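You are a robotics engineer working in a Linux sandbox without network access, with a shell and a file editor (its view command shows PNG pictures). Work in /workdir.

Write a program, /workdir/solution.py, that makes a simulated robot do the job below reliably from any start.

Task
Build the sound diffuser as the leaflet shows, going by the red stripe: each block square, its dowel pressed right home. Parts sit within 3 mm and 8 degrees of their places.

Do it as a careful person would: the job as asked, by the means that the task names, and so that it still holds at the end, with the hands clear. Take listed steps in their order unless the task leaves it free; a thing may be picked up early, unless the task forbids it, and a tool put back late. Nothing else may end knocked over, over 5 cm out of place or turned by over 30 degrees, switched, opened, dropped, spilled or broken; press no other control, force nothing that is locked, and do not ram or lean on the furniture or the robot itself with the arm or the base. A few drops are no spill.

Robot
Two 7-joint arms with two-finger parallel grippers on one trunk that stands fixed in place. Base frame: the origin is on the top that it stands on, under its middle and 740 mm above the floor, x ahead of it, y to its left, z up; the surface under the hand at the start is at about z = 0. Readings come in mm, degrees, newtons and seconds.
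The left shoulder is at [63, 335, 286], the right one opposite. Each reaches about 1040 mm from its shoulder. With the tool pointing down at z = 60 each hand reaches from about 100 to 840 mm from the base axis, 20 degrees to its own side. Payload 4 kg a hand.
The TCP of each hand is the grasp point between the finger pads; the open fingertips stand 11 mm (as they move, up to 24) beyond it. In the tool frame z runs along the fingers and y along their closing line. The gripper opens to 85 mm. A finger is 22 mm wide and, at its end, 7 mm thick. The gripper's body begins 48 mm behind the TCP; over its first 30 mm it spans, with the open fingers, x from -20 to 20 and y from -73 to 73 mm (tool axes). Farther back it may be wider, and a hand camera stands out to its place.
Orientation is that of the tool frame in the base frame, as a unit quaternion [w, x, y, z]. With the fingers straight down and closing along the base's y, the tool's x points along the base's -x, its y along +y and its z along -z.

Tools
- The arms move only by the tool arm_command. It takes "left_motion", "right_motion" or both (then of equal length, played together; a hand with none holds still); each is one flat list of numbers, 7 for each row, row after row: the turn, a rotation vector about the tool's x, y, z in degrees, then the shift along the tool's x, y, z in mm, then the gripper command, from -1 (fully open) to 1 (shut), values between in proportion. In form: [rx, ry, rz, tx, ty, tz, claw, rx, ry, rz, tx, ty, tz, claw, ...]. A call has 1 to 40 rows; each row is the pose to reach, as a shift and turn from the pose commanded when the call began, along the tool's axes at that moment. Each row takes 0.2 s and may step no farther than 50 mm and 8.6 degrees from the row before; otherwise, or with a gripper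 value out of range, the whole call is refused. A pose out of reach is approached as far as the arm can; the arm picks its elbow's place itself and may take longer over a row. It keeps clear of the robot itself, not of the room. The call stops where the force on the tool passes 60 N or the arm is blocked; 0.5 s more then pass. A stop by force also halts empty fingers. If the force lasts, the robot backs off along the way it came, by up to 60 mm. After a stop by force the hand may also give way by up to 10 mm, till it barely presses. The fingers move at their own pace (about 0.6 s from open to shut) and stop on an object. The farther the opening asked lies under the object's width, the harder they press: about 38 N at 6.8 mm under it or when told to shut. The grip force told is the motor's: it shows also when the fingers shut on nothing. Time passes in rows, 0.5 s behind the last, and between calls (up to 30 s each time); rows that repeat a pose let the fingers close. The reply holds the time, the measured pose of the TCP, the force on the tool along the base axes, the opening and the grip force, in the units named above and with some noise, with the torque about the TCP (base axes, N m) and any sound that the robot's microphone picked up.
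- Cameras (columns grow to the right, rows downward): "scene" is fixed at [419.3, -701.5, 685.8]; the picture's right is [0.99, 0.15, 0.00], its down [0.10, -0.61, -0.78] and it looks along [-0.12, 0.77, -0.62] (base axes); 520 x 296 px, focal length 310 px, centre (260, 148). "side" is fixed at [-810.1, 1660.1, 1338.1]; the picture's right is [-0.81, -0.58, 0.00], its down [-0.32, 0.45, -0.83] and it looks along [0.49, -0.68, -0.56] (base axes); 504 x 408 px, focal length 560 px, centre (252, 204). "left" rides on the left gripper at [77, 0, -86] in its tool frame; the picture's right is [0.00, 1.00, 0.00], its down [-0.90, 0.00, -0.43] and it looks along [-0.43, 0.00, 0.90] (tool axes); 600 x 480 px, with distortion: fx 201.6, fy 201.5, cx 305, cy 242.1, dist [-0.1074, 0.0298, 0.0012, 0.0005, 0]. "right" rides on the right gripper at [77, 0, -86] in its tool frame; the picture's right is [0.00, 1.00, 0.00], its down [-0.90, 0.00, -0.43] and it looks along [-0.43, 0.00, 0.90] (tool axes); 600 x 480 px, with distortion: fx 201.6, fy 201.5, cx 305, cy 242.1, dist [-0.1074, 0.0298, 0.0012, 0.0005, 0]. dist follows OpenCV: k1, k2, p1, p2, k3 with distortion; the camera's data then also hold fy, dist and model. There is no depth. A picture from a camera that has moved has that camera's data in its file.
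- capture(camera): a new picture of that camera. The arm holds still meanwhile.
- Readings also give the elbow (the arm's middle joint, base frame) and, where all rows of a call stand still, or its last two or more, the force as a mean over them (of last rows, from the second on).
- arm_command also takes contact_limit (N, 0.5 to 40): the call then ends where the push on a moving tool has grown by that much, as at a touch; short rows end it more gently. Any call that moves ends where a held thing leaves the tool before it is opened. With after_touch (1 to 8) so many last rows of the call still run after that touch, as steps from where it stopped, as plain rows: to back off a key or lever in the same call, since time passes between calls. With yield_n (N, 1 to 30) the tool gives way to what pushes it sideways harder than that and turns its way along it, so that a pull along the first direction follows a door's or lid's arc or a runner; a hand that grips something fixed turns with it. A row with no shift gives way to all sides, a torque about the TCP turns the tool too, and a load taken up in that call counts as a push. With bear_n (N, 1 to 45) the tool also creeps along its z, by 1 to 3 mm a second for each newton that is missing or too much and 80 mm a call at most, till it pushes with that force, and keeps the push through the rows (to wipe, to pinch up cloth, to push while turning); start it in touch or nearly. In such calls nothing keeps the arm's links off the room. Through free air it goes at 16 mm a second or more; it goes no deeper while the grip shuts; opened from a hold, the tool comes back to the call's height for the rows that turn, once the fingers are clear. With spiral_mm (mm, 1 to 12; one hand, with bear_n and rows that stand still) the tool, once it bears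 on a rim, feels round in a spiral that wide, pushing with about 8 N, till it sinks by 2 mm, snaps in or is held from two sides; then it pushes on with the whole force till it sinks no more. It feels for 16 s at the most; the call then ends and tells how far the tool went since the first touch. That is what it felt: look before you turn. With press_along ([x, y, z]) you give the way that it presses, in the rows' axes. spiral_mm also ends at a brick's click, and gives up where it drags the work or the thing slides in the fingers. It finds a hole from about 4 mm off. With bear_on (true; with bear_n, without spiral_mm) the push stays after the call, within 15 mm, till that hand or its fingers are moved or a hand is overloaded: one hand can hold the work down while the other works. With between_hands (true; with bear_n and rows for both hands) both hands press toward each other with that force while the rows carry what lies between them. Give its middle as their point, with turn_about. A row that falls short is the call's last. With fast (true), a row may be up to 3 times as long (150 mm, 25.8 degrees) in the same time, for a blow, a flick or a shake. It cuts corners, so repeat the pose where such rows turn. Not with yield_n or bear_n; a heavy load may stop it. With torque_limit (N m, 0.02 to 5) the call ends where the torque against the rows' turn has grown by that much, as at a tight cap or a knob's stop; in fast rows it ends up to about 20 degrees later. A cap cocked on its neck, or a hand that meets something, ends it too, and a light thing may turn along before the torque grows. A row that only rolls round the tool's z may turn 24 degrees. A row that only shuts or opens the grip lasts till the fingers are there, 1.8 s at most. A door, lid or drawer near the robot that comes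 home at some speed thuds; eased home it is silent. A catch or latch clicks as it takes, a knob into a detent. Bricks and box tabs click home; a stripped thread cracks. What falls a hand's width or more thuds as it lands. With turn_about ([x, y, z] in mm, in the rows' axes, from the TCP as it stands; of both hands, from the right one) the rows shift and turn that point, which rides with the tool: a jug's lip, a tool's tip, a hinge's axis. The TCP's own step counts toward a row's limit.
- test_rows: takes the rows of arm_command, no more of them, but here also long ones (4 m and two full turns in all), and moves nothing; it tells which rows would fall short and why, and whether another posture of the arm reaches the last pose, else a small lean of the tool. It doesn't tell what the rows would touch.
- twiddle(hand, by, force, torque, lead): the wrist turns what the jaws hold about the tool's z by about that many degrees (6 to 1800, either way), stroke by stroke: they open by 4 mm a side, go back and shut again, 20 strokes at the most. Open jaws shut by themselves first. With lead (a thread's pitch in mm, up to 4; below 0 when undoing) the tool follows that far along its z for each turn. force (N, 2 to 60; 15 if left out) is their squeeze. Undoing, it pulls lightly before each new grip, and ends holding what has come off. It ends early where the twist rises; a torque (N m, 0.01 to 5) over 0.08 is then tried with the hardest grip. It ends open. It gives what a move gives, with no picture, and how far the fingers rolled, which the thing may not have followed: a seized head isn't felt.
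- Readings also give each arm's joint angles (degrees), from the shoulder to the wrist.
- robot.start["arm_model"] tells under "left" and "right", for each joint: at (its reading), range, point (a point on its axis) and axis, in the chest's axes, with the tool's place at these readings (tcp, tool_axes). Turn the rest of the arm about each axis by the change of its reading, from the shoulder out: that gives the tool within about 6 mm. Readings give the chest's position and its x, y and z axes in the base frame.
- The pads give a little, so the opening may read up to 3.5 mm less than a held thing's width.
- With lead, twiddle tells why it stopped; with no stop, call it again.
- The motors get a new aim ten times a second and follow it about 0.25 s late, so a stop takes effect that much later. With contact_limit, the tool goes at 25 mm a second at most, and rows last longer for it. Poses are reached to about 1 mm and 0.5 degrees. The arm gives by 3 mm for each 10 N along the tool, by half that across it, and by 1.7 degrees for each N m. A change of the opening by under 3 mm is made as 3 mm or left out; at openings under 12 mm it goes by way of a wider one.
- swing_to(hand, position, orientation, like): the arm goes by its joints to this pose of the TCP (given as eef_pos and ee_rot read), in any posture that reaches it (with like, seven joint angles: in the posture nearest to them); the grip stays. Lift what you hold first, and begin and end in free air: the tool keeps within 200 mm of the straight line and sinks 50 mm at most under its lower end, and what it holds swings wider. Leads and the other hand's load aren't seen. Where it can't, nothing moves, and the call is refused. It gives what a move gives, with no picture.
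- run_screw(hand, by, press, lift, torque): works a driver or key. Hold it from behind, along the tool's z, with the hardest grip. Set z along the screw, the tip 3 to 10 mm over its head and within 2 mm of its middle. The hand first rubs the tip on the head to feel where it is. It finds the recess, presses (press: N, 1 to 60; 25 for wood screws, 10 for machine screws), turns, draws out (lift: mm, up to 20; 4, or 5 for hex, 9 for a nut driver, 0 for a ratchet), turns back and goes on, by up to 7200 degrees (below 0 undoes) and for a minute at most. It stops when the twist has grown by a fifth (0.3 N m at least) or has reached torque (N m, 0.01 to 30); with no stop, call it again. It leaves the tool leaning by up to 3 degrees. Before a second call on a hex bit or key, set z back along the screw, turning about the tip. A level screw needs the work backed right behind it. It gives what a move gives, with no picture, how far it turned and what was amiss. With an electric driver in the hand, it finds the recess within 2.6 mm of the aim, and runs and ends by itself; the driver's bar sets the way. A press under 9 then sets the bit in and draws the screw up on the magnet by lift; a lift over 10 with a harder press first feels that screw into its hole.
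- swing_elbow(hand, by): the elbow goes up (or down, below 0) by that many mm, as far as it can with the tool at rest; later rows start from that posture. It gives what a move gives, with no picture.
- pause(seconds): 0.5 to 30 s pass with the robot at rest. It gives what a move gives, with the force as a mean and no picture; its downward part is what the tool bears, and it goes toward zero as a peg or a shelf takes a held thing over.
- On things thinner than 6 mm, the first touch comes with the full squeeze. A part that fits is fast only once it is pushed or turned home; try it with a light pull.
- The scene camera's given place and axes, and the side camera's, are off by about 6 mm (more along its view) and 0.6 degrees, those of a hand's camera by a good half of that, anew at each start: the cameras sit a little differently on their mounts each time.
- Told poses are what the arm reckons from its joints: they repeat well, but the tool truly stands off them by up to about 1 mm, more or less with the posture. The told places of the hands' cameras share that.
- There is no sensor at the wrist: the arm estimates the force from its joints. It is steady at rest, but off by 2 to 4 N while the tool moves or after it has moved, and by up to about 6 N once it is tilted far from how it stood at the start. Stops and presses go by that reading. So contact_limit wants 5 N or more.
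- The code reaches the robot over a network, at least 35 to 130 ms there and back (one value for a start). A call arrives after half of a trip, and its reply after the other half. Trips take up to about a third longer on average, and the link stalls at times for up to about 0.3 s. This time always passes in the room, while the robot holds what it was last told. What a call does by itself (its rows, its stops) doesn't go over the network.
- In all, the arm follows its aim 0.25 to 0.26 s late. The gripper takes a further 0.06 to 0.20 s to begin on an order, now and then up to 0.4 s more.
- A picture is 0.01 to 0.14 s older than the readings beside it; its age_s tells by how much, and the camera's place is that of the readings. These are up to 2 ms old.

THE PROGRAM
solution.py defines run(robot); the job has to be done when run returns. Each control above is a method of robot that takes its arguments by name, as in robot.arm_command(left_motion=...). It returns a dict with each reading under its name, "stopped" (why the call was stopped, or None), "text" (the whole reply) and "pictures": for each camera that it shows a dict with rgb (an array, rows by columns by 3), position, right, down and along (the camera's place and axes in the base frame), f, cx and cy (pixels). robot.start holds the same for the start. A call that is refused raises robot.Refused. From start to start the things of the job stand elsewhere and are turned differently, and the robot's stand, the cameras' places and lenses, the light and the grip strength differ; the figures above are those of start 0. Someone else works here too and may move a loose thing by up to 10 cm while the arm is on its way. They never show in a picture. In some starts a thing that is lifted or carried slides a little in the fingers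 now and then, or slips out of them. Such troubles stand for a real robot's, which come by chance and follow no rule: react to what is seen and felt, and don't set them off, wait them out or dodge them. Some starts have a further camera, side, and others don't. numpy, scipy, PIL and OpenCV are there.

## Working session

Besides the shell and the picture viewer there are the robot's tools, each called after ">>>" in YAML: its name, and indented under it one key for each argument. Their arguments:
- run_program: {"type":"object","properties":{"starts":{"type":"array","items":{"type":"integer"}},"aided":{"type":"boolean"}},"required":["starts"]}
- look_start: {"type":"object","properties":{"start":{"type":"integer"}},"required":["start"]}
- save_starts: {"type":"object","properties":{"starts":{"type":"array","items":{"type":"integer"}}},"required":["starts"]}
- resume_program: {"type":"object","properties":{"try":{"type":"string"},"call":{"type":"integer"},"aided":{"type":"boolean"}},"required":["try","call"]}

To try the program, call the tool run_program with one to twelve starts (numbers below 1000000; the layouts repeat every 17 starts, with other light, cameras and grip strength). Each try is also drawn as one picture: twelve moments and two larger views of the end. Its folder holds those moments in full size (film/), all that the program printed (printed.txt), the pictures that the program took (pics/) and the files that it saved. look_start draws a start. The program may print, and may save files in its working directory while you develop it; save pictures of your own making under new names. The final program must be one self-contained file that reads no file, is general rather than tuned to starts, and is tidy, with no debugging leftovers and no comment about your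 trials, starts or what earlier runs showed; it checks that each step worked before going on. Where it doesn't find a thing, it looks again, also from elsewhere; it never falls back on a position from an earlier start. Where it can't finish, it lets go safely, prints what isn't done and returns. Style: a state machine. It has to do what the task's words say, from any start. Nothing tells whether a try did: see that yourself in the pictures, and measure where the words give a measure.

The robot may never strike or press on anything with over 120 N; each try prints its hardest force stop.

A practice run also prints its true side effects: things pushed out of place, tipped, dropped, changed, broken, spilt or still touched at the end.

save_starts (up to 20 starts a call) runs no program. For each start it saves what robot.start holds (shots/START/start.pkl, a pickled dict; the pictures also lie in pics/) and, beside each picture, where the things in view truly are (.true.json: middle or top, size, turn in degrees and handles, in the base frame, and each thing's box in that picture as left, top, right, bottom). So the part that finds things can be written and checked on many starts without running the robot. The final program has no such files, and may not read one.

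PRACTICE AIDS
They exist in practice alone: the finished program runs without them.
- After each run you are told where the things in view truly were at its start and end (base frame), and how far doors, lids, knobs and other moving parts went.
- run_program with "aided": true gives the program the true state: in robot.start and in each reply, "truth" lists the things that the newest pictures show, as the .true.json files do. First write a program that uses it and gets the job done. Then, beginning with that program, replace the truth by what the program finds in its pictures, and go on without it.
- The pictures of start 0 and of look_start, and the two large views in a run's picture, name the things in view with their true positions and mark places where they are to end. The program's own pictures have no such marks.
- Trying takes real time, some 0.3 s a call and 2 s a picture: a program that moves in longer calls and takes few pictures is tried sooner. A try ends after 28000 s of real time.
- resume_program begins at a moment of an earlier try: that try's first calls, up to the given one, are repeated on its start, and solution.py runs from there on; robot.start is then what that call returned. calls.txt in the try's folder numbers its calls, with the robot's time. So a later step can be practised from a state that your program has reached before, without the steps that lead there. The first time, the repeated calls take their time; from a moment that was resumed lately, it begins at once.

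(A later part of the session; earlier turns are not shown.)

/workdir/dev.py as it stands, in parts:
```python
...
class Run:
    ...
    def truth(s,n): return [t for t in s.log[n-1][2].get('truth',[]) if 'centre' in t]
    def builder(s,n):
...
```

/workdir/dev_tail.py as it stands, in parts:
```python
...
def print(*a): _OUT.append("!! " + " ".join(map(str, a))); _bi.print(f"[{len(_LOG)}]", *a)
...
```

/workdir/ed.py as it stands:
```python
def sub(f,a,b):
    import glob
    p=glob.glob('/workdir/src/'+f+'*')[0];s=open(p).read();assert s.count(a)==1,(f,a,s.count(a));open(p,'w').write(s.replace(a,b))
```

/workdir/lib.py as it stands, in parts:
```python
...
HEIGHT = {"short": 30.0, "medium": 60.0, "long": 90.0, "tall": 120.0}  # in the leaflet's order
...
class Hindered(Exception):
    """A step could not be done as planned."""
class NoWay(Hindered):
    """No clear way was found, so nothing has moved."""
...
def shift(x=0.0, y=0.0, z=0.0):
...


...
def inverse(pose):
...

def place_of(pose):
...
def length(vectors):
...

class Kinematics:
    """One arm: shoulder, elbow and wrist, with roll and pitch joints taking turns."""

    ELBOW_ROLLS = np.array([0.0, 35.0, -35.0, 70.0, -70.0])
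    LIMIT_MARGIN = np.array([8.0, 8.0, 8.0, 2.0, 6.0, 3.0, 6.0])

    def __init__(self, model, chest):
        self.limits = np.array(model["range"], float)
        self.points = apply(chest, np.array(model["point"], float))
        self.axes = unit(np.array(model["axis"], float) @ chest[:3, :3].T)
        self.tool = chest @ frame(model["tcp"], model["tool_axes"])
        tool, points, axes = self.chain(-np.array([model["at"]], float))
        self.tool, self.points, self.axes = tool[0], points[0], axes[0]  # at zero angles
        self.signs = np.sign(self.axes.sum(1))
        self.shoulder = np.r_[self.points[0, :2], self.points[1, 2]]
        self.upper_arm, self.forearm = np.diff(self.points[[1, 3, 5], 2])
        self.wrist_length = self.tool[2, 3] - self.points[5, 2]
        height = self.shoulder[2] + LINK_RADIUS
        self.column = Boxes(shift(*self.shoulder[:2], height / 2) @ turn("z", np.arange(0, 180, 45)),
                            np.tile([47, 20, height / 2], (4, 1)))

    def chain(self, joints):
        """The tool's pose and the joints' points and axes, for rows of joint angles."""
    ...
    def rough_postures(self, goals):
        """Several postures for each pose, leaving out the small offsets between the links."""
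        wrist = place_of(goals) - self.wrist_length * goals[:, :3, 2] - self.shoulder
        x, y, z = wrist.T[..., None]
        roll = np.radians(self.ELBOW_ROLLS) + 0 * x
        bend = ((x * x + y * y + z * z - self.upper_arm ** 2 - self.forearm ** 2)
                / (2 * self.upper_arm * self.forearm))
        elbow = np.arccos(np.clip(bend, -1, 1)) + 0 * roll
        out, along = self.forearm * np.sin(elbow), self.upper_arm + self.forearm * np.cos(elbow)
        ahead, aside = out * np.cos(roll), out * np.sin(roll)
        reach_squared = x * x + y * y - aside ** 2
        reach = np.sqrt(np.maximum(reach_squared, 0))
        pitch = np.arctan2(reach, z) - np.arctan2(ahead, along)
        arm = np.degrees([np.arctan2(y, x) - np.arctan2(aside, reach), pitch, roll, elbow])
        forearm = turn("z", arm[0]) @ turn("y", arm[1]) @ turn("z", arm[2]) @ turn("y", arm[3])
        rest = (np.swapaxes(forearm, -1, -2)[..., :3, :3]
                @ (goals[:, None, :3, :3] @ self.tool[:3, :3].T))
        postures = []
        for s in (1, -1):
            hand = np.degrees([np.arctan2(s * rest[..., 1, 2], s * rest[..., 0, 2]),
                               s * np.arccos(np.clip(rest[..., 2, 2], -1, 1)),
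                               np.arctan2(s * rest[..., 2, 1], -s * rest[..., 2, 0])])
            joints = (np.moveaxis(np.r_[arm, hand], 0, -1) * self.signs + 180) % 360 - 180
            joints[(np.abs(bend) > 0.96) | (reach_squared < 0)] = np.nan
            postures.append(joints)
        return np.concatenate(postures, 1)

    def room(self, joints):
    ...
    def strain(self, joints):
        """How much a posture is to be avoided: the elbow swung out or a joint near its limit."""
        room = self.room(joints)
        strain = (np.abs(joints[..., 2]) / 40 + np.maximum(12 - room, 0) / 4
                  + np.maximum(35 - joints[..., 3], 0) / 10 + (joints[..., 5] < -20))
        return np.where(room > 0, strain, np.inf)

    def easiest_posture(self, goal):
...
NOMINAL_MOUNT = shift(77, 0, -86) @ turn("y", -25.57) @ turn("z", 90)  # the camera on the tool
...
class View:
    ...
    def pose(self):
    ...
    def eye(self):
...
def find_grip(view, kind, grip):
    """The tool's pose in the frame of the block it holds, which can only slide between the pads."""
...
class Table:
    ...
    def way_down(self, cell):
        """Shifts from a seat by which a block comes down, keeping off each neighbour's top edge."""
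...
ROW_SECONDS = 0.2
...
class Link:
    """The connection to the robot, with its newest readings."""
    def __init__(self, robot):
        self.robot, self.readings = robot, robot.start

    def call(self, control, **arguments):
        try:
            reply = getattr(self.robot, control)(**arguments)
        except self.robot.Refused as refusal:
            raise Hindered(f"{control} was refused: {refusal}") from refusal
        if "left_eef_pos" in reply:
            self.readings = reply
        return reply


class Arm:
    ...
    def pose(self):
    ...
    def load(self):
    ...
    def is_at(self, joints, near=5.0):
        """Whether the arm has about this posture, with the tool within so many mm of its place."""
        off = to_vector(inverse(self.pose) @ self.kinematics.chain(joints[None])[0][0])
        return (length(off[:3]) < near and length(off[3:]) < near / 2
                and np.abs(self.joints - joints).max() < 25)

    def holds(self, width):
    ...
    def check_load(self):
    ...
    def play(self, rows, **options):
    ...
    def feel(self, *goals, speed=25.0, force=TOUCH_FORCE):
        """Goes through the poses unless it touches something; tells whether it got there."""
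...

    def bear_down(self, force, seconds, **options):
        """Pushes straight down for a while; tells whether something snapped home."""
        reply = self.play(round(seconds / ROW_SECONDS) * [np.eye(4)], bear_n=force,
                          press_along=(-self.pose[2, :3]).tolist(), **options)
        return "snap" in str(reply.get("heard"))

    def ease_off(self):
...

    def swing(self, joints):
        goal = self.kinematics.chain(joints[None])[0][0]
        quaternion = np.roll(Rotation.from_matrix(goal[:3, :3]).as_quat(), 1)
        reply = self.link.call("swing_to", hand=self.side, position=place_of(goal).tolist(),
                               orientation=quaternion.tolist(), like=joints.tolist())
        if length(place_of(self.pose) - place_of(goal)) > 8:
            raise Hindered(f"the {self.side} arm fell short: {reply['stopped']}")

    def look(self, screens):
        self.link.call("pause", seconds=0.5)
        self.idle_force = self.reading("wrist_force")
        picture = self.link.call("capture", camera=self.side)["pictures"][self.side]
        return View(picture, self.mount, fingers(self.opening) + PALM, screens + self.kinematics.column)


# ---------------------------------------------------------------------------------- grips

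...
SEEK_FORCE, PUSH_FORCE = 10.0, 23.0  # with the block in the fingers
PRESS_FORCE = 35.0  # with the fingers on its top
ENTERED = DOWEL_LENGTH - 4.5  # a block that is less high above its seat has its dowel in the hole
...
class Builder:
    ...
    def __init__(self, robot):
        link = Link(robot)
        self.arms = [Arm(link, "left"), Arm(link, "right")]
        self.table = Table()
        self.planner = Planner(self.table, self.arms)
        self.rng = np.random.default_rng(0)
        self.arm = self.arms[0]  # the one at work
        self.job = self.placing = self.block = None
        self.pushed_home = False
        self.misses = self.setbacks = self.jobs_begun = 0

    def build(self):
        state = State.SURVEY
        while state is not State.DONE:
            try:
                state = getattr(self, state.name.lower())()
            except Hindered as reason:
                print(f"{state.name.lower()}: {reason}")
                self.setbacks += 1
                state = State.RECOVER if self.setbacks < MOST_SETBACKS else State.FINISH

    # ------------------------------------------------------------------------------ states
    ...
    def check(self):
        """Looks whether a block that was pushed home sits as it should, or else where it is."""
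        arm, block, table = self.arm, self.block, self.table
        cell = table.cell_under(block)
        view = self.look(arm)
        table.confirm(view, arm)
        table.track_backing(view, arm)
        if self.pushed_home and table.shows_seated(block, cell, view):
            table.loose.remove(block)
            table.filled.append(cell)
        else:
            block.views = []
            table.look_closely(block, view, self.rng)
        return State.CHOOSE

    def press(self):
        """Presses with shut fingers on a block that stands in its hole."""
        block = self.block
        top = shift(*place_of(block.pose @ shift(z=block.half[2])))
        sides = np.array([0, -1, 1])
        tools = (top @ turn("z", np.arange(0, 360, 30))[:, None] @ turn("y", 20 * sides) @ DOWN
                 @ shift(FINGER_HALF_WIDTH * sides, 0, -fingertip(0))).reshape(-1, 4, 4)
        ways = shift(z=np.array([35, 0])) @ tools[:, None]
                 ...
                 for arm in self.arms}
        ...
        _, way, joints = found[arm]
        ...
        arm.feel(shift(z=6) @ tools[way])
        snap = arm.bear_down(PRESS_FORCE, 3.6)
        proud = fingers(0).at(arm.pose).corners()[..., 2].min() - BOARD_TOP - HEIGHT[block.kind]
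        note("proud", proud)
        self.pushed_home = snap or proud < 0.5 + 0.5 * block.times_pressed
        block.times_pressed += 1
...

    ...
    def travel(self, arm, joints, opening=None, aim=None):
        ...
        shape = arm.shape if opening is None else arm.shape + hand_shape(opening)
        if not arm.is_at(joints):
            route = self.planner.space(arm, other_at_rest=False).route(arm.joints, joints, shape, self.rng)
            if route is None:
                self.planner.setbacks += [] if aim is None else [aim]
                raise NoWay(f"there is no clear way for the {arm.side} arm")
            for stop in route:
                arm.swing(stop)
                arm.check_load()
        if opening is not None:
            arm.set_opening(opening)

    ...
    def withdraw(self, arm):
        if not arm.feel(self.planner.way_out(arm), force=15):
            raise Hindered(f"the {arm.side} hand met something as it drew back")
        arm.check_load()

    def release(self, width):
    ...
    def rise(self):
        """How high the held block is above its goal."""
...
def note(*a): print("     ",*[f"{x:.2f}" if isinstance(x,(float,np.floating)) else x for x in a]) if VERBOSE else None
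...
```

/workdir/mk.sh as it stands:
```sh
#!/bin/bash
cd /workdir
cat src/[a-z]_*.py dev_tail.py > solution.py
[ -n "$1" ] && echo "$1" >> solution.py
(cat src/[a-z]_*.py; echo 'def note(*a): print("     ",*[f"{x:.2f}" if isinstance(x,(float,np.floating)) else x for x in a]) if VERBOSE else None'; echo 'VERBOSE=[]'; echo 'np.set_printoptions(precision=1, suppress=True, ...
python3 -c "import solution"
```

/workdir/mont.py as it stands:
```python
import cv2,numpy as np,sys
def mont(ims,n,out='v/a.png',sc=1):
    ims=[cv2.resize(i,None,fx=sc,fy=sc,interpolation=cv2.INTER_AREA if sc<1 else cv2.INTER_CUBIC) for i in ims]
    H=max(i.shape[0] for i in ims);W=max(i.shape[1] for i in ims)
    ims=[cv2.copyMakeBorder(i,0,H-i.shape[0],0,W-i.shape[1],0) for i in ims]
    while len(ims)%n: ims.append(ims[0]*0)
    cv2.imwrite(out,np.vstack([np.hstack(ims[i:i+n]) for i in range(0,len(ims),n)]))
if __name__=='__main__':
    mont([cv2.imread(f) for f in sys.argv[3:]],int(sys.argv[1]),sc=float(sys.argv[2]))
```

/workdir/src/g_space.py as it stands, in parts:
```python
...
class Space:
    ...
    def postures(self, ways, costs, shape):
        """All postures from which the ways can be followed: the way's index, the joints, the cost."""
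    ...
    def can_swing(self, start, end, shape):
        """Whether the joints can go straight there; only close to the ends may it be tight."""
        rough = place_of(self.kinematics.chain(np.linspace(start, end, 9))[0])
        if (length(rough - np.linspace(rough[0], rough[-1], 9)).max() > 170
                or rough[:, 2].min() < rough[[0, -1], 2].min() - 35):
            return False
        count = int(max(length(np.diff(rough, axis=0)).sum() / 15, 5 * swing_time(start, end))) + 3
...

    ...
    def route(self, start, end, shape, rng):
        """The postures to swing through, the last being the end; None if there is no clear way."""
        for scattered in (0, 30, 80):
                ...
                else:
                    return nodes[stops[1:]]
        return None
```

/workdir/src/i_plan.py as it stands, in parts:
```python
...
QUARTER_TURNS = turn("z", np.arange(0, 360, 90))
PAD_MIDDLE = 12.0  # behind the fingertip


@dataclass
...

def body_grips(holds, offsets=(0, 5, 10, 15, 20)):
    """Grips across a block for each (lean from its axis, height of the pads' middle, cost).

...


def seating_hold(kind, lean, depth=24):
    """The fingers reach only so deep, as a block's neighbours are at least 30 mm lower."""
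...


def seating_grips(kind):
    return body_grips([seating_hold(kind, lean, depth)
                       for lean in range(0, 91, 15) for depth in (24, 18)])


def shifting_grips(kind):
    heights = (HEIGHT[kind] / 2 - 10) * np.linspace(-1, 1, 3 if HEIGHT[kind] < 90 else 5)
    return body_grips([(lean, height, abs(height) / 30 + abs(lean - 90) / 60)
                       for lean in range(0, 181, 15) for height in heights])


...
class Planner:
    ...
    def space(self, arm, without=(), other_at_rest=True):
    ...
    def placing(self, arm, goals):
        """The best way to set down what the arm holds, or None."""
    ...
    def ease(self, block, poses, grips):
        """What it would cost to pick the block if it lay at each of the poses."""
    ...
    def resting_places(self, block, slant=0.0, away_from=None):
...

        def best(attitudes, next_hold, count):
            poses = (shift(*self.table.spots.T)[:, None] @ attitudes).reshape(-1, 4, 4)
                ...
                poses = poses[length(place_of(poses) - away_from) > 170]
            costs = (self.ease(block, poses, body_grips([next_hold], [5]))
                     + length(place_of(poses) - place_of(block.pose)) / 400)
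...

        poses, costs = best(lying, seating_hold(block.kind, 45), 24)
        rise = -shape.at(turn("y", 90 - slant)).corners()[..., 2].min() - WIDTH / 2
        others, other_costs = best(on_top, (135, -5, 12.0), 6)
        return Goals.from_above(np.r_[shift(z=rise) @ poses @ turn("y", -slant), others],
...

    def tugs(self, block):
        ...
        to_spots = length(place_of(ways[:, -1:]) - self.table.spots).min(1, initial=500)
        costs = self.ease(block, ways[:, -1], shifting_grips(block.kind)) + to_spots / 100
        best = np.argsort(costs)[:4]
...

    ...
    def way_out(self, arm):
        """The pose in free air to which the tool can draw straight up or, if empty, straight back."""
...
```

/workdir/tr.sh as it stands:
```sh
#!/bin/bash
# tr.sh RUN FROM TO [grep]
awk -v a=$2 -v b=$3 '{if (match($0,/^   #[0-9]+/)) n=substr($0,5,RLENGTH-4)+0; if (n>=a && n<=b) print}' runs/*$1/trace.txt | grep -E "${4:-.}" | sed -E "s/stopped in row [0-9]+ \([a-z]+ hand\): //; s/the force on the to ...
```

```bash
cd /workdir && cat > t_gerr.py <<'EOF'
# error of the in-hand fit as it was made in the run (with the prior the run had)
from dev import *
from multiprocessing import Pool
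C=[]
for d in sorted(d for p in sys.argv[2:] for d in glob.glob(f'runs/{p}')):
    R=Run(os.path.basename(d))
    for n,k in R.snap.items():
        if not k['held'] or k['state']!='align' or k['held'] not in sys.argv[1]: continue
        b,v=R.builder(n);c=place_of(v.tool@inverse(k['grip']));T=[t for t in R.truth(n) if t['name']==k['held']+' block' and length(c-t['centre'])<40]
        if T: C.append((d[5:],n,v,k,T[0]))
def do(i):
    d,n,v,k,t=C[i]
    g=find_grip(v,k['held'],k['grip']);p=v.tool@inverse(g)@shift(z=-6.5)
    e=p[:3,:3].T@(place_of(p)-t['centre'])
    return f"{d[4:]} {n} {k['held']} camx {place_of(g@NOMINAL_MOUNT)[0]*np.sign(g[0,0] if abs(g[0,0])>.1 else 1):.0f} e {e[0]:.1f} {e[2]:.1f} tilt {np.degrees(np.arccos(p[2,2])):.1f}/{t['tilt']}"
with Pool(2) as pool: print('\n'.join(pool.map(do,range(len(C)))))
EOF
python3 t_gerr.py tall '011_start[01234]'
```

```text
start0 281 tall camx 100 e 1.8 -0.1 tilt 0.5/0
start0 284 tall camx 100 e 2.1 0.3 tilt 0.1/0
start0 306 tall camx 127 e 0.8 0.5 tilt 0.4/0
start0 309 tall camx 127 e 0.8 0.0 tilt 0.3/0
start1 264 tall camx 74 e -1.8 -0.7 tilt 0.4/0
start1 267 tall camx 74 e -1.7 -0.4 tilt 0.2/0
start1 288 tall camx -53 e 1.1 0.1 tilt 0.2/1
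start1 291 tall camx -53 e 1.0 -1.0 tilt 0.4/0
start2 369 tall camx 77 e -0.1 -0.3 tilt 0.2/0
start2 372 tall camx 77 e -0.7 0.2 tilt 0.4/0
start2 393 tall camx -22 e 2.0 0.9 tilt 2.8/4
start2 396 tall camx -22 e 2.0 0.4 tilt 0.0/1
start3 323 tall camx 79 e -0.6 -0.1 tilt 0.2/1
start3 326 tall camx 79 e -0.1 -0.8 tilt 0.1/1
start3 366 tall camx -14 e -2.2 -0.2 tilt 1.1/1
start3 369 tall camx -14 e -2.7 -0.1 tilt 0.2/2
start4 309 tall camx -33 e 6.8 2.5 tilt 1.0/4
start4 312 tall camx -17 e 6.7 19.2 tilt 4.9/5
start4 317 tall camx -26 e 3.7 2.6 tilt 1.9/0
start4 322 tall camx -32 e 6.0 2.3 tilt 2.5/2
start4 325 tall camx -15 e 3.5 19.8 tilt 5.9/3
start4 398 tall camx -8 e -1.3 1.2 tilt 2.3/0
start4 401 tall camx -6 e -3.2 0.1 tilt 1.3/2
start4 405 tall camx -6 e -2.8 0.9 tilt 0.5/3
start4 408 tall camx -1 e -5.8 0.6 tilt 2.6/3
start4 412 tall camx -1 e -5.5 -0.4 tilt 0.2/6
start4 415 tall camx -2 e -4.6 0.5 tilt 0.7/6
start4 419 tall camx -3 e -4.9 -0.2 tilt 0.1/5
start4 422 tall camx -2 e -4.7 -0.1 tilt 0.3/5
start4 426 tall camx -3 e -4.4 -0.2 tilt 0.4/5
start4 429 tall camx 2 e -6.9 0.0 tilt 2.5/5
start4 454 tall camx -34 e 9.8 2.6 tilt 4.9/3
start4 478 tall camx -31 e 3.9 11.3 tilt 7.3/5
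start4 505 tall camx -27 e 6.8 2.8 tilt 3.7/2
```

```bash
cd /workdir && cat > e1.py <<'EOF'
from ed import sub
# grips that the camera cannot measure
sub('i_', '''def seating_grips(kind):
    return body_grips([seating_hold(kind, lean, depth)
                       for lean in range(0, 91, 15) for depth in (24, 18)])
''', '''def doubt(kind, grips):
    """How badly the block's tilt shows in each grip: the camera has to see one of its sides."""
    aside = length(place_of(grips.poses @ NOMINAL_MOUNT)[:, :2])
    return HEIGHT[kind] / 300 * np.maximum(60 - aside, 0)


def seating_grips(kind, leans=range(0, 91, 15), depths=(24, 18), offsets=OFFSETS):
    grips = body_grips([seating_hold(kind, lean, depth) for lean in leans for depth in depths], offsets)
    doubts = doubt(kind, grips)
    return replace(grips, costs=np.where(doubts <= 6, grips.costs + doubts, np.inf))
''')
sub('i_', '''def shifting_grips(kind):
    heights = (HEIGHT[kind] / 2 - 10) * np.linspace(-1, 1, 3 if HEIGHT[kind] < 90 else 5)
    return body_grips([(lean, height, abs(height) / 30 + abs(lean - 90) / 60)
                       for lean in range(0, 181, 15) for height in heights])
''', '''def shifting_grips(kind, offsets=OFFSETS):
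    heights = (HEIGHT[kind] / 2 - 10) * np.linspace(-1, 1, 3 if HEIGHT[kind] < 90 else 5)
    grips = body_grips([(lean, height, abs(height) / 30 + abs(lean - 90) / 60)
                        for lean in range(0, 181, 15) for height in heights], offsets)
    return replace(grips, costs=grips.costs + doubt(kind, grips) / 6)
''')
sub('i_', "def body_grips(holds, offsets=(0, 5, 10, 15, 20)):", "def body_grips(holds, offsets):")
sub('i_', "PAD_MIDDLE = 12.0  # behind the fingertip\n", "PAD_MIDDLE = 12.0  # behind the fingertip\nOFFSETS = (0, 5, 10, 15, 20)\n")
sub('i_', "def seating_hold(kind, lean, depth=24):", "def seating_hold(kind, lean, depth):")
sub('i_', "def best(attitudes, next_hold, count):", "def best(attitudes, next_grips, count):")
sub('i_', "self.ease(block, poses, body_grips([next_hold], [5]))", "self.ease(block, poses, next_grips)")
sub('i_', "best(lying, seating_hold(block.kind, 45), 24)", "best(lying, seating_grips(block.kind, [45], [24], [5]), 24)")
sub('i_', "best(on_top, (135, -5, 12.0), 6)", "best(on_top, body_grips([(135, -5, 12.0)], [5]), 6)")
sub('i_', "shifting_grips(block.kind)) + to_spots", "shifting_grips(block.kind, [0, 10])) + to_spots")
# kinematics: no flipped wrist; refused swings are remembered
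sub('c_', '''        postures = []
        for s in (1, -1):
            hand = np.degrees([np.arctan2(s * rest[..., 1, 2], s * rest[..., 0, 2]),
                               s * np.arccos(np.clip(rest[..., 2, 2], -1, 1)),
                               np.arctan2(s * rest[..., 2, 1], -s * rest[..., 2, 0])])
            joints = (np.moveaxis(np.r_[arm, hand], 0, -1) * self.signs + 180) % 360 - 180
            joints[(np.abs(bend) > 0.96) | (reach_squared < 0)] = np.nan
            postures.append(joints)
        return np.concatenate(postures, 1)
''', '''        hand = np.degrees([np.arctan2(rest[..., 1, 2], rest[..., 0, 2]),
                           np.arccos(np.clip(rest[..., 2, 2], -1, 1)),
                           np.arctan2(rest[..., 2, 1], -rest[..., 2, 0])])
        joints = (np.moveaxis(np.r_[arm, hand], 0, -1) * self.signs + 180) % 360 - 180
        joints[(np.abs(bend) > 0.96) | (reach_squared < 0)] = np.nan
        return joints
''')
sub('c_', '''        self.limits = np.array(model["range"], float)
''', '''        self.limits = np.array(model["range"], float)
        self.limits[5, 0] = 5.0  # the wrist stays bent one way, clear of its singular posture
        self.refused = []  # swings (start, end) that the robot would not make
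''')
sub('c_', '''                  + np.maximum(35 - joints[..., 3], 0) / 10 + (joints[..., 5] < -20))
''', '''                  + np.maximum(35 - joints[..., 3], 0) / 10
                  + sum(3.0 * alike(joints, end, 15) for _, end in self.refused))
''')
sub('c_', '''class Kinematics:
''', '''def alike(joints, other, degrees):
    return np.abs(joints - other).max(-1) < degrees


class Kinematics:
''')
sub('g_', '''        rough = place_of(self.kinematics.chain(np.linspace(start, end, 9))[0])
        if (length(rough - np.linspace(rough[0], rough[-1], 9)).max() > 170
''', '''        rough = place_of(self.kinematics.chain(np.linspace(start, end, 9))[0])
        if (any(alike(start, a, 5) and alike(end, b, 5) for a, b in self.kinematics.refused)
                or length(rough - np.linspace(rough[0], rough[-1], 9)).max() > 170
''')
sub('h_', '''        return (length(off[:3]) < near and length(off[3:]) < near / 2
                and np.abs(self.joints - joints).max() < 25)
''', '''        return length(off[:3]) < near and length(off[3:]) < near / 2 and alike(self.joints, joints, 25)
''')
sub('h_', '''    def swing(self, joints):
        goal = self.kinematics.chain(joints[None])[0][0]
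        quaternion = np.roll(Rotation.from_matrix(goal[:3, :3]).as_quat(), 1)
        reply = self.link.call("swing_to", hand=self.side, position=place_of(goal).tolist(),
                               orientation=quaternion.tolist(), like=joints.tolist())
        if length(place_of(self.pose) - place_of(goal)) > 8:
            raise Hindered(f"the {self.side} arm fell short: {reply['stopped']}")
''', '''    def swing(self, joints):
        """Goes to a posture by the joints; tells whether the robot took the order."""
        goal = self.kinematics.chain(joints[None])[0][0]
        quaternion = np.roll(Rotation.from_matrix(goal[:3, :3]).as_quat(), 1)
        try:
            reply = self.link.call("swing_to", hand=self.side, position=place_of(goal).tolist(),
                                   orientation=quaternion.tolist(), like=joints.tolist())
        except NoWay:
            self.kinematics.refused.append((self.joints, joints))
            note("refused", self.joints, joints)
            return False
        self.check_load()
        if length(place_of(self.pose) - place_of(goal)) > 8:
            raise Hindered(f"the {self.side} arm fell short: {reply['stopped']}")
        return True
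''')
sub('h_', '''            raise Hindered(f"{control} was refused: {refusal}") from refusal
''', '''            raise NoWay(f"{control} was refused: {refusal}") from refusal
        self.heard_snap |= "snap" in str(reply.get("heard"))
''')
sub('h_', '''        self.robot, self.readings = robot, robot.start
''', '''        self.robot, self.readings = robot, robot.start
        self.heard_snap = False  # a dowel snaps as it goes home
''')
sub('h_', '''    def bear_down(self, force, seconds, **options):
        """Pushes straight down for a while; tells whether something snapped home."""
        reply = self.play(round(seconds / ROW_SECONDS) * [np.eye(4)], bear_n=force,
                          press_along=(-self.pose[2, :3]).tolist(), **options)
        return "snap" in str(reply.get("heard"))
''', '''    def bear_down(self, force, seconds, aside=(0, 0), **options):
        """Pushes straight down for a while, first going aside by so much in x and y."""
        shares = np.minimum(np.arange(1, round(seconds / ROW_SECONDS) + 1) / 3, 1)
        self.play(shift(*np.outer(aside @ self.pose[:2, :3], shares)), bear_n=force,
                  press_along=(-self.pose[2, :3]).tolist(), **options)

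    def push_home(self, force):
        """Pushes until a dowel snaps, taking back what the hand strays sideways under the load."""
        start = self.pose
        for _ in range(3):
            if not self.link.heard_snap:
                self.bear_down(force, 2.4, np.clip((start - self.pose)[:2, 3], -4, 4))
''')
sub('j_', '''        link = Link(robot)
        self.arms = [Arm(link, "left"), Arm(link, "right")]
''', '''        self.link = Link(robot)
        self.arms = [Arm(self.link, "left"), Arm(self.link, "right")]
''')
sub('j_', '''        self.pushed_home = False
        self.misses =''', '''        self.felt_home = False
        self.misses =''')
sub('j_', '''        self.pushed_home = False
        if arm.feel(*scatter @ self.table.way_down(cell) @ self.placing.goal @ arm.grip):
            self.pushed_home |= arm.bear_down(SEEK_FORCE, 1.6)
            note("rise", self.rise())
            if self.rise() > ENTERED:
                self.pushed_home |= arm.bear_down(PUSH_FORCE, 0.8, spiral_mm=4)
                note("rise", self.rise())
            if self.rise() < ENTERED and not self.pushed_home:
                self.pushed_home |= arm.bear_down(PUSH_FORCE, 2.4)
                note("rise", self.rise())
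        arm.check_load()
        if not self.pushed_home and self.rise() > ENTERED:
''', '''        self.link.heard_snap = self.felt_home = False
        if arm.feel(*scatter @ self.table.way_down(cell) @ self.placing.goal @ arm.grip):
            arm.bear_down(SEEK_FORCE, 1.6)
            note("rise", self.rise())
            if self.rise() > ENTERED:
                arm.bear_down(PUSH_FORCE, 0.8, spiral_mm=4)
                note("rise", self.rise())
            if self.rise() < ENTERED:
                arm.push_home(PUSH_FORCE)
                note("rise", self.rise())
        arm.check_load()
        if not self.link.heard_snap and self.rise() > ENTERED:
''')
sub('j_', "if self.pushed_home and table.shows_seated", "if (self.link.heard_snap or self.felt_home) and table.shows_seated")
sub('j_', '''        snap = arm.bear_down(PRESS_FORCE, 3.6)
''', '''        self.link.heard_snap = False
        arm.push_home(PRESS_FORCE)
''')
sub('j_', "self.pushed_home = snap or proud <", "self.felt_home = proud <")
sub('j_', '''        if not arm.is_at(joints):
            route = self.planner.space(arm, other_at_rest=False).route(arm.joints, joints, shape, self.rng)
            if route is None:
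                self.planner.setbacks += [] if aim is None else [aim]
                raise NoWay(f"there is no clear way for the {arm.side} arm")
            for stop in route:
                arm.swing(stop)
                arm.check_load()
        if opening is not None:
''', '''        space = self.planner.space(arm, other_at_rest=False)
        routes = (space.route(arm.joints, joints, shape, self.rng) for _ in range(3))
        if not (arm.is_at(joints)
                or any(all(map(arm.swing, route)) for route in itertools.takewhile(len, routes))):
            self.planner.setbacks += [] if aim is None else [aim]
            raise NoWay(f"there is no clear way for the {arm.side} arm")
        if opening is not None:
''')
sub('g_', '''the last being the end; None if there is no clear way."""''', '''the last being the end; none if there is no clear way."""''')
sub('g_', '''                    return nodes[stops[1:]]
        return None
''', '''                    return nodes[stops[1:]]
        return []
''')
sub('j_', '''        if not arm.feel(self.planner.way_out(arm), force=15):
            raise Hindered(f"the {arm.side} hand met something as it drew back")
        arm.check_load()
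''', '''        free = arm.feel(self.planner.way_out(arm), force=15)
        arm.check_load()
        if not free:
            raise Hindered(f"the {arm.side} hand met something as it drew back")
''')
EOF
python3 e1.py && ./mk.sh && cat t_plan.py; ./tr.sh 011_start0 56 70 '#' | grep -v pic
```

```text
import os;os.environ['OMP_NUM_THREADS']=os.environ['OPENBLAS_NUM_THREADS']='1'
from lib import *
import time,pickle,sys
np.set_printoptions(precision=0,suppress=True,linewidth=200)
L=pickle.load(open('tables2.pkl','rb'));rng=np.random.default_rng(0)
def setq(a,q,o=None):
    a.link.readings[a.side+'_joint angles']=q
    if o: a.link.readings[a.side+'_opening']=o
for n,(run,(st,b,l,bl,g,sp)) in enumerate(L.items()):
    if sys.argv[1] in 'ab':
        if n%2!='ab'.index(sys.argv[1]): continue
    elif run.split('start')[1] not in sys.argv[1:]: continue
    class R: start=st
    link=Link(R);arms=[Arm(link,h) for h in('left','right')]
    t=Table(b,l,[Block(*k) for k in bl if k[1][0,3]<700],[],g,sp);P=Planner(t,arms);t0=time.time()
    for a in arms:setq(a,a.rest)
    print('==',run);s=''
    for kind in HEIGHT:
      for _ in range(6):
        if not [k for k in t.loose if k.kind==kind]:break
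        j=P.next_seating(kind) or P.next_shifting(kind)
        if not j: print('   STUCK',[(k.kind,place_of(k.pose),100*k.pose[:3,2]) for k in t.loose if k.kind==kind]);t.loose=[k for k in t.loose if k.kind!=kind];break
        a=j.arm;setq(P.other(a),P.other(a).rest);setq(a,a.joints,j.opening)
        r1=P.space(a).route(a.joints,j.joints,a.shape,rng);T1=swing_time(a.joints,j.joints)
        tool=j.block.pose@j.grip;q=a.kinematics.follow(a.kinematics.follow(j.joints[None],tool[None]),(shift(z=45)@tool)[None])[0]
        t.loose.remove(j.block);a.held=j.block;a.grip=j.grip;setq(a,q,40)
        r2=P.space(a).route(q,j.placing.joints,a.shape,rng);a.held=None;setq(a,j.placing.joints,52)
        n1,n2=[None if r is None else len(r) for r in(r1,r2)]
        s+=f' {a.side[0]}{j.cost:.0f}'
        if j.cost>9 or not n1 or not n2 or not j.placing.cell:
            print('  ',j.block.kind,place_of(j.block.pose),100*j.block.pose[:3,2],a.side,f'cost {j.cost:.1f} phi {np.degrees(np.arccos(-j.grip[2,2])):.0f} cam {j.grip[2,0]:.1f} lean {np.degrees(np.arccos(-tool[2,2])):.0f} open {j.opening}',j.placing.cell or place_of(j.placing.goal),n1,n2,f'{T1:.0f}s {swing_time(q,j.placing.joints):.0f}s',j.joints)
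        if j.placing.cell:t.filled.append(j.placing.cell)
        else: j.block.pose=j.placing.goal;j.block.times_shifted+=1;t.loose.append(j.block)
    print('  ',s,f'{time.time()-t0:.0f}s',flush=True)
== carry t=129 #56
 #57 swing r [300.2, 194.0, 92.9] F[-0.5, -0.5, 0.4] o40.0 0.4 
== align t=132 #57
 #60 r <8 [300.6, 195.0, 69.3] F[-0.8, 1.3, -0.2] o40.0 err[ 0.1 0.2 -0.2] 0.40
== insert t=137 #62
 #63 r <8 [300.3, 194.9, 66.7] F[-0.2, 1.0, 0.8] o40.0 err[-0.3 -0. -0. ] 0.12
 #64 r {'bear_n': 10.0} [302.0, 195.0, 54.3] F[0.2, -1.3, 9.1] o40.0 
 #65 r {'bear_n': 23.0} [301.7, 194.9, 48.3] F[-2.2, -8.7, 21.8] o40.0 snap 
 #66 r [301.7, 194.9, 48.3] F[-0.2, -4.3, 10.1] o40.0 err[ 0. 0. -7.7] 0.00
 #67 r [301.6, 194.7, 48.1] F[0.6, -0.8, 0.2] o51.6 
 #68 r <15 [301.1, 195.1, 91.3] F[0.8, 0.0, -0.6] o51.6 err[-0.5 0.4 -4.8] 0.74
== check t=149 #68
== choose t=150 #70
== approach t=150 #70
```

```bash
cd /workdir && (timeout 560 python3 t_plan.py a > pa.txt 2>&1 & timeout 560 python3 t_plan.py b > pb.txt 2>&1; wait); cat pa.txt pb.txt | cut -c1-135 | sed -E 's/ +/ /g'
```

```text
== runs/005_start1
 tall [ 505. -419. 19.] [100. 3. -0.] right cost 9.0 phi 75 cam 1.0 lean 15 open 62.0 (1, 0) 2 1 2s 7s [-9. 51. 0. 68. 2. 76. 
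 r3 l4 r6 r2 r2 r1 r2 r6 r2 r9 16s
== runs/006_start3
 short [134. 193. 19.] [-91. 41. 2.] right cost 5.4 phi 90 cam -1.0 lean 1 open 62.0 [256. 268. 20.] 2 1 4s 3s [ 81. 41. -0
 tall [498. 249. 19.] [88. 48. 0.] right cost 5.9 phi 105 cam 1.0 lean 15 open 62.0 [364. 144. 40.] 1 1 3s 2s [ 57. 55. -0. 58.
 l5 r8 r5 r9 r2 r4 r1 r2 r2 r2 r6 l7 19s
== runs/006_start5
 long [414. 82. 20.] [ -4. 100. -1.] left cost 7.9 phi 90 cam -1.0 lean 14 open 62.0 [ 240. -116. 40.] 1 2 2s 1s [ 47. 28. -0.
 r3 l3 l5 l2 r5 l3 l2 l8 l7 l2 l3 17s
== runs/006_start8
 long [ 437. -231. 21.] [ -9. 100. -1.] left cost 6.8 phi 75 cam 1.0 lean 16 open 62.0 [ 360. -340. 40.] 1 1 4s 2s [ 53. 50. 
 r3 l5 r9 r2 l6 l2 l2 l7 l7 l2 r3 21s
== runs/006_start10
 medium [193. -7. 39.] [ 10. -91. 40.] left cost 6.3 phi 60 cam 0.9 lean 7 open 62.0 [388. -52. 20.] 1 2 3s 2s [ 67. 27. 0. 10
 tall [ 472. -540. 19.] [ 40. -92. -0.] right cost 11.2 phi 60 cam -0.9 lean 30 open 62.0 (1, 0) 1 4 3s 8s [-41. 63. 0. 48. -1
 r3 l4 l6 r6 r3 l8 l2 l2 l2 l2 r11 18s
== runs/006_start12
 medium [212. 96. 30.] [ -7. -89. 44.] right cost 11.4 phi 45 cam -0.7 lean 19 open 62.0 (2, 1) 1 2 6s 5s [ 91. 21. 35. 126. -50
 tall [507. 251. 20.] [ 99. -11. -0.] left cost 13.4 phi 75 cam 1.0 lean 15 open 62.0 (2, 2) 1 3 8s 8s [ 9. 51. 0. 67. -1. 76. -3.
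 tall [ 506. -315. 20.] [98. 19. -1.] right cost 11.3 phi 90 cam -1.0 lean 1 open 62.0 [412. -88. 20.] 1 2 15s 2s [ 26. 32. 3
 l3 r5 r8 r2 r11 r2 r2 r6 l13 r11 r7 15s
== runs/006_start14
 short [164. 325. 24.] [-48. 48. 73.] right cost 12.6 phi 45 cam -0.7 lean 2 open 62.0 (3, 2) 2 2 14s 5s [ 79. 56. -0. 50. 
 l3 l4 r13 r2 r3 r2 r2 r2 r7 l8 16s
== runs/005_start2
 short [ 206. -243. 19.] [ 2. 100. -1.] right cost 9.2 phi 45 cam -0.7 lean 45 open 62.0 (3, 2) 2 2 5s 6s [ 27. 69. -69. 114. 4
 r3 r6 r9 r2 l5 l2 r8 l8 r3 l8 13s
== runs/006_start4
 short [ 155. -385. 26.] [-50. -2. 87.] right cost 9.0 phi 45 cam -0.7 lean 36 open 62.0 (1, 1) 1 2 6s 4s [-71. 30. 0. 133. -1
 tall [ 498. -387. 18.] [100. 4. -1.] right cost 9.9 phi 75 cam 1.0 lean 15 open 62.0 (2, 2) 1 3 7s 6s [-4. 50. 0. 70. 3. 75. 
 l3 l5 r9 r2 r3 r2 r2 l8 l9 r10 14s
== runs/006_start7
 long [354. -8. 36.] [ 10. -97. 20.] right cost 10.9 phi 60 cam -0.9 lean 18 open 50.0 (1, 2) 1 2 5s 4s [ 28. 23. -0. 119. -31. 
 tall [528. 203. 21.] [80. 60. 0.] right cost 5.9 phi 105 cam 1.0 lean 15 open 62.0 [364. 100. 40.] 1 1 3s 2s [ 51. 52. -0. 65.
 r3 l4 r8 r2 l5 l2 r7 r11 r2 r6 l7 16s
== runs/006_start9
 short [ 132. -378. 20.] [-94. 34. 1.] right cost 20.3 phi 135 cam 0.7 lean 46 open 62.0 [416. -96. 20.] 2 2 15s 4s [ 2. 43
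 short [416. -96. 20.] [-50. -87. 0.] left cost 9.8 phi 45 cam -0.7 lean 45 open 62.0 (1, 1) 2 2 14s 5s [ 72. 75. 0. 33. 
 tall [ 519. -371. 21.] [100. 0. 0.] right cost 12.2 phi 60 cam 0.9 lean 30 open 62.0 [416. -96. 20.] 2 3 4s 3s [ -6. 71. 0
 l3 r20 l10 r4 r7 r2 r2 r2 r2 r12 r8 15s
== runs/006_start11
 short [200. 261. 21.] [48. 88. 1.] left cost 9.6 phi 45 cam -0.7 lean 45 open 62.0 (3, 2) 1 2 2s 7s [-57. 46. -34. 128. -2. 49.
 medium [217. -35. 20.] [-42. -91. 0.] left cost 16.7 phi 60 cam 0.9 lean 30 open 62.0 (2, 1) 2 2 8s 6s [83. 48. 0. 79. 16. 79. 2
 long [ 468. -369. 20.] [93. 36. 0.] right cost 14.0 phi 90 cam -1.0 lean 0 open 50.0 [ 364. -416. 40.] 1 1 15s 2s [ -4. 29. 
 long [ 364. -416. 40.] [50. 87. 0.] right cost 9.1 phi 45 cam -0.7 lean 45 open 62.0 (3, 1) 2 1 3s 8s [ 44. 52. 35. 96. 
 tall [506. 175. 20.] [100. -4. 0.] left cost 10.1 phi 75 cam -1.0 lean 15 open 62.0 (2, 2) 1 2 3s 8s [ 0. 58. -35. 63. 24. 
 tall [ 513. -419. 20.] [97. 23. -0.] right cost 16.8 phi 60 cam 0.9 lean 30 open 62.0 (1, 0) 2 2 7s 6s [ -2. 69. 0. 33. 8. 1
 l4 r6 l10 l4 l17 l2 l2 r14 r9 l10 r17 15s
== runs/006_start13
 short [ 221. -102. 20.] [24. 97. 3.] right cost 11.1 phi 45 cam -0.7 lean 43 open 50.0 (3, 2) 2 2 15s 9s [ 85. 57. 35. 86.
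 long [475. 208. 20.] [100. -8. 0.] right cost 9.1 phi 90 cam -1.0 lean 5 open 62.0 [344. 244. 40.] 3 1 5s 1s [ 56. 64. -0. 3
 tall [483. 351. 19.] [100. 2. -0.] left cost 5.2 phi 90 cam 1.0 lean 1 open 62.0 [488. 276. 20.] 2 1 3s 3s [ -3. 31. 0. 108.
 l4 l6 r11 r2 l3 l2 l2 r9 l7 l3 l5 l7 17s
== runs/006_start15
 tall [ 344. -565. 19.] [ -3. -100. -1.] right cost 7.5 phi 90 cam -1.0 lean 0 open 62.0 [ 400. -168. 20.] 1 2 2s 3s [-40. 26
 r3 l5 r8 r2 r2 r2 r2 l3 l8 r8 r8 18s
```

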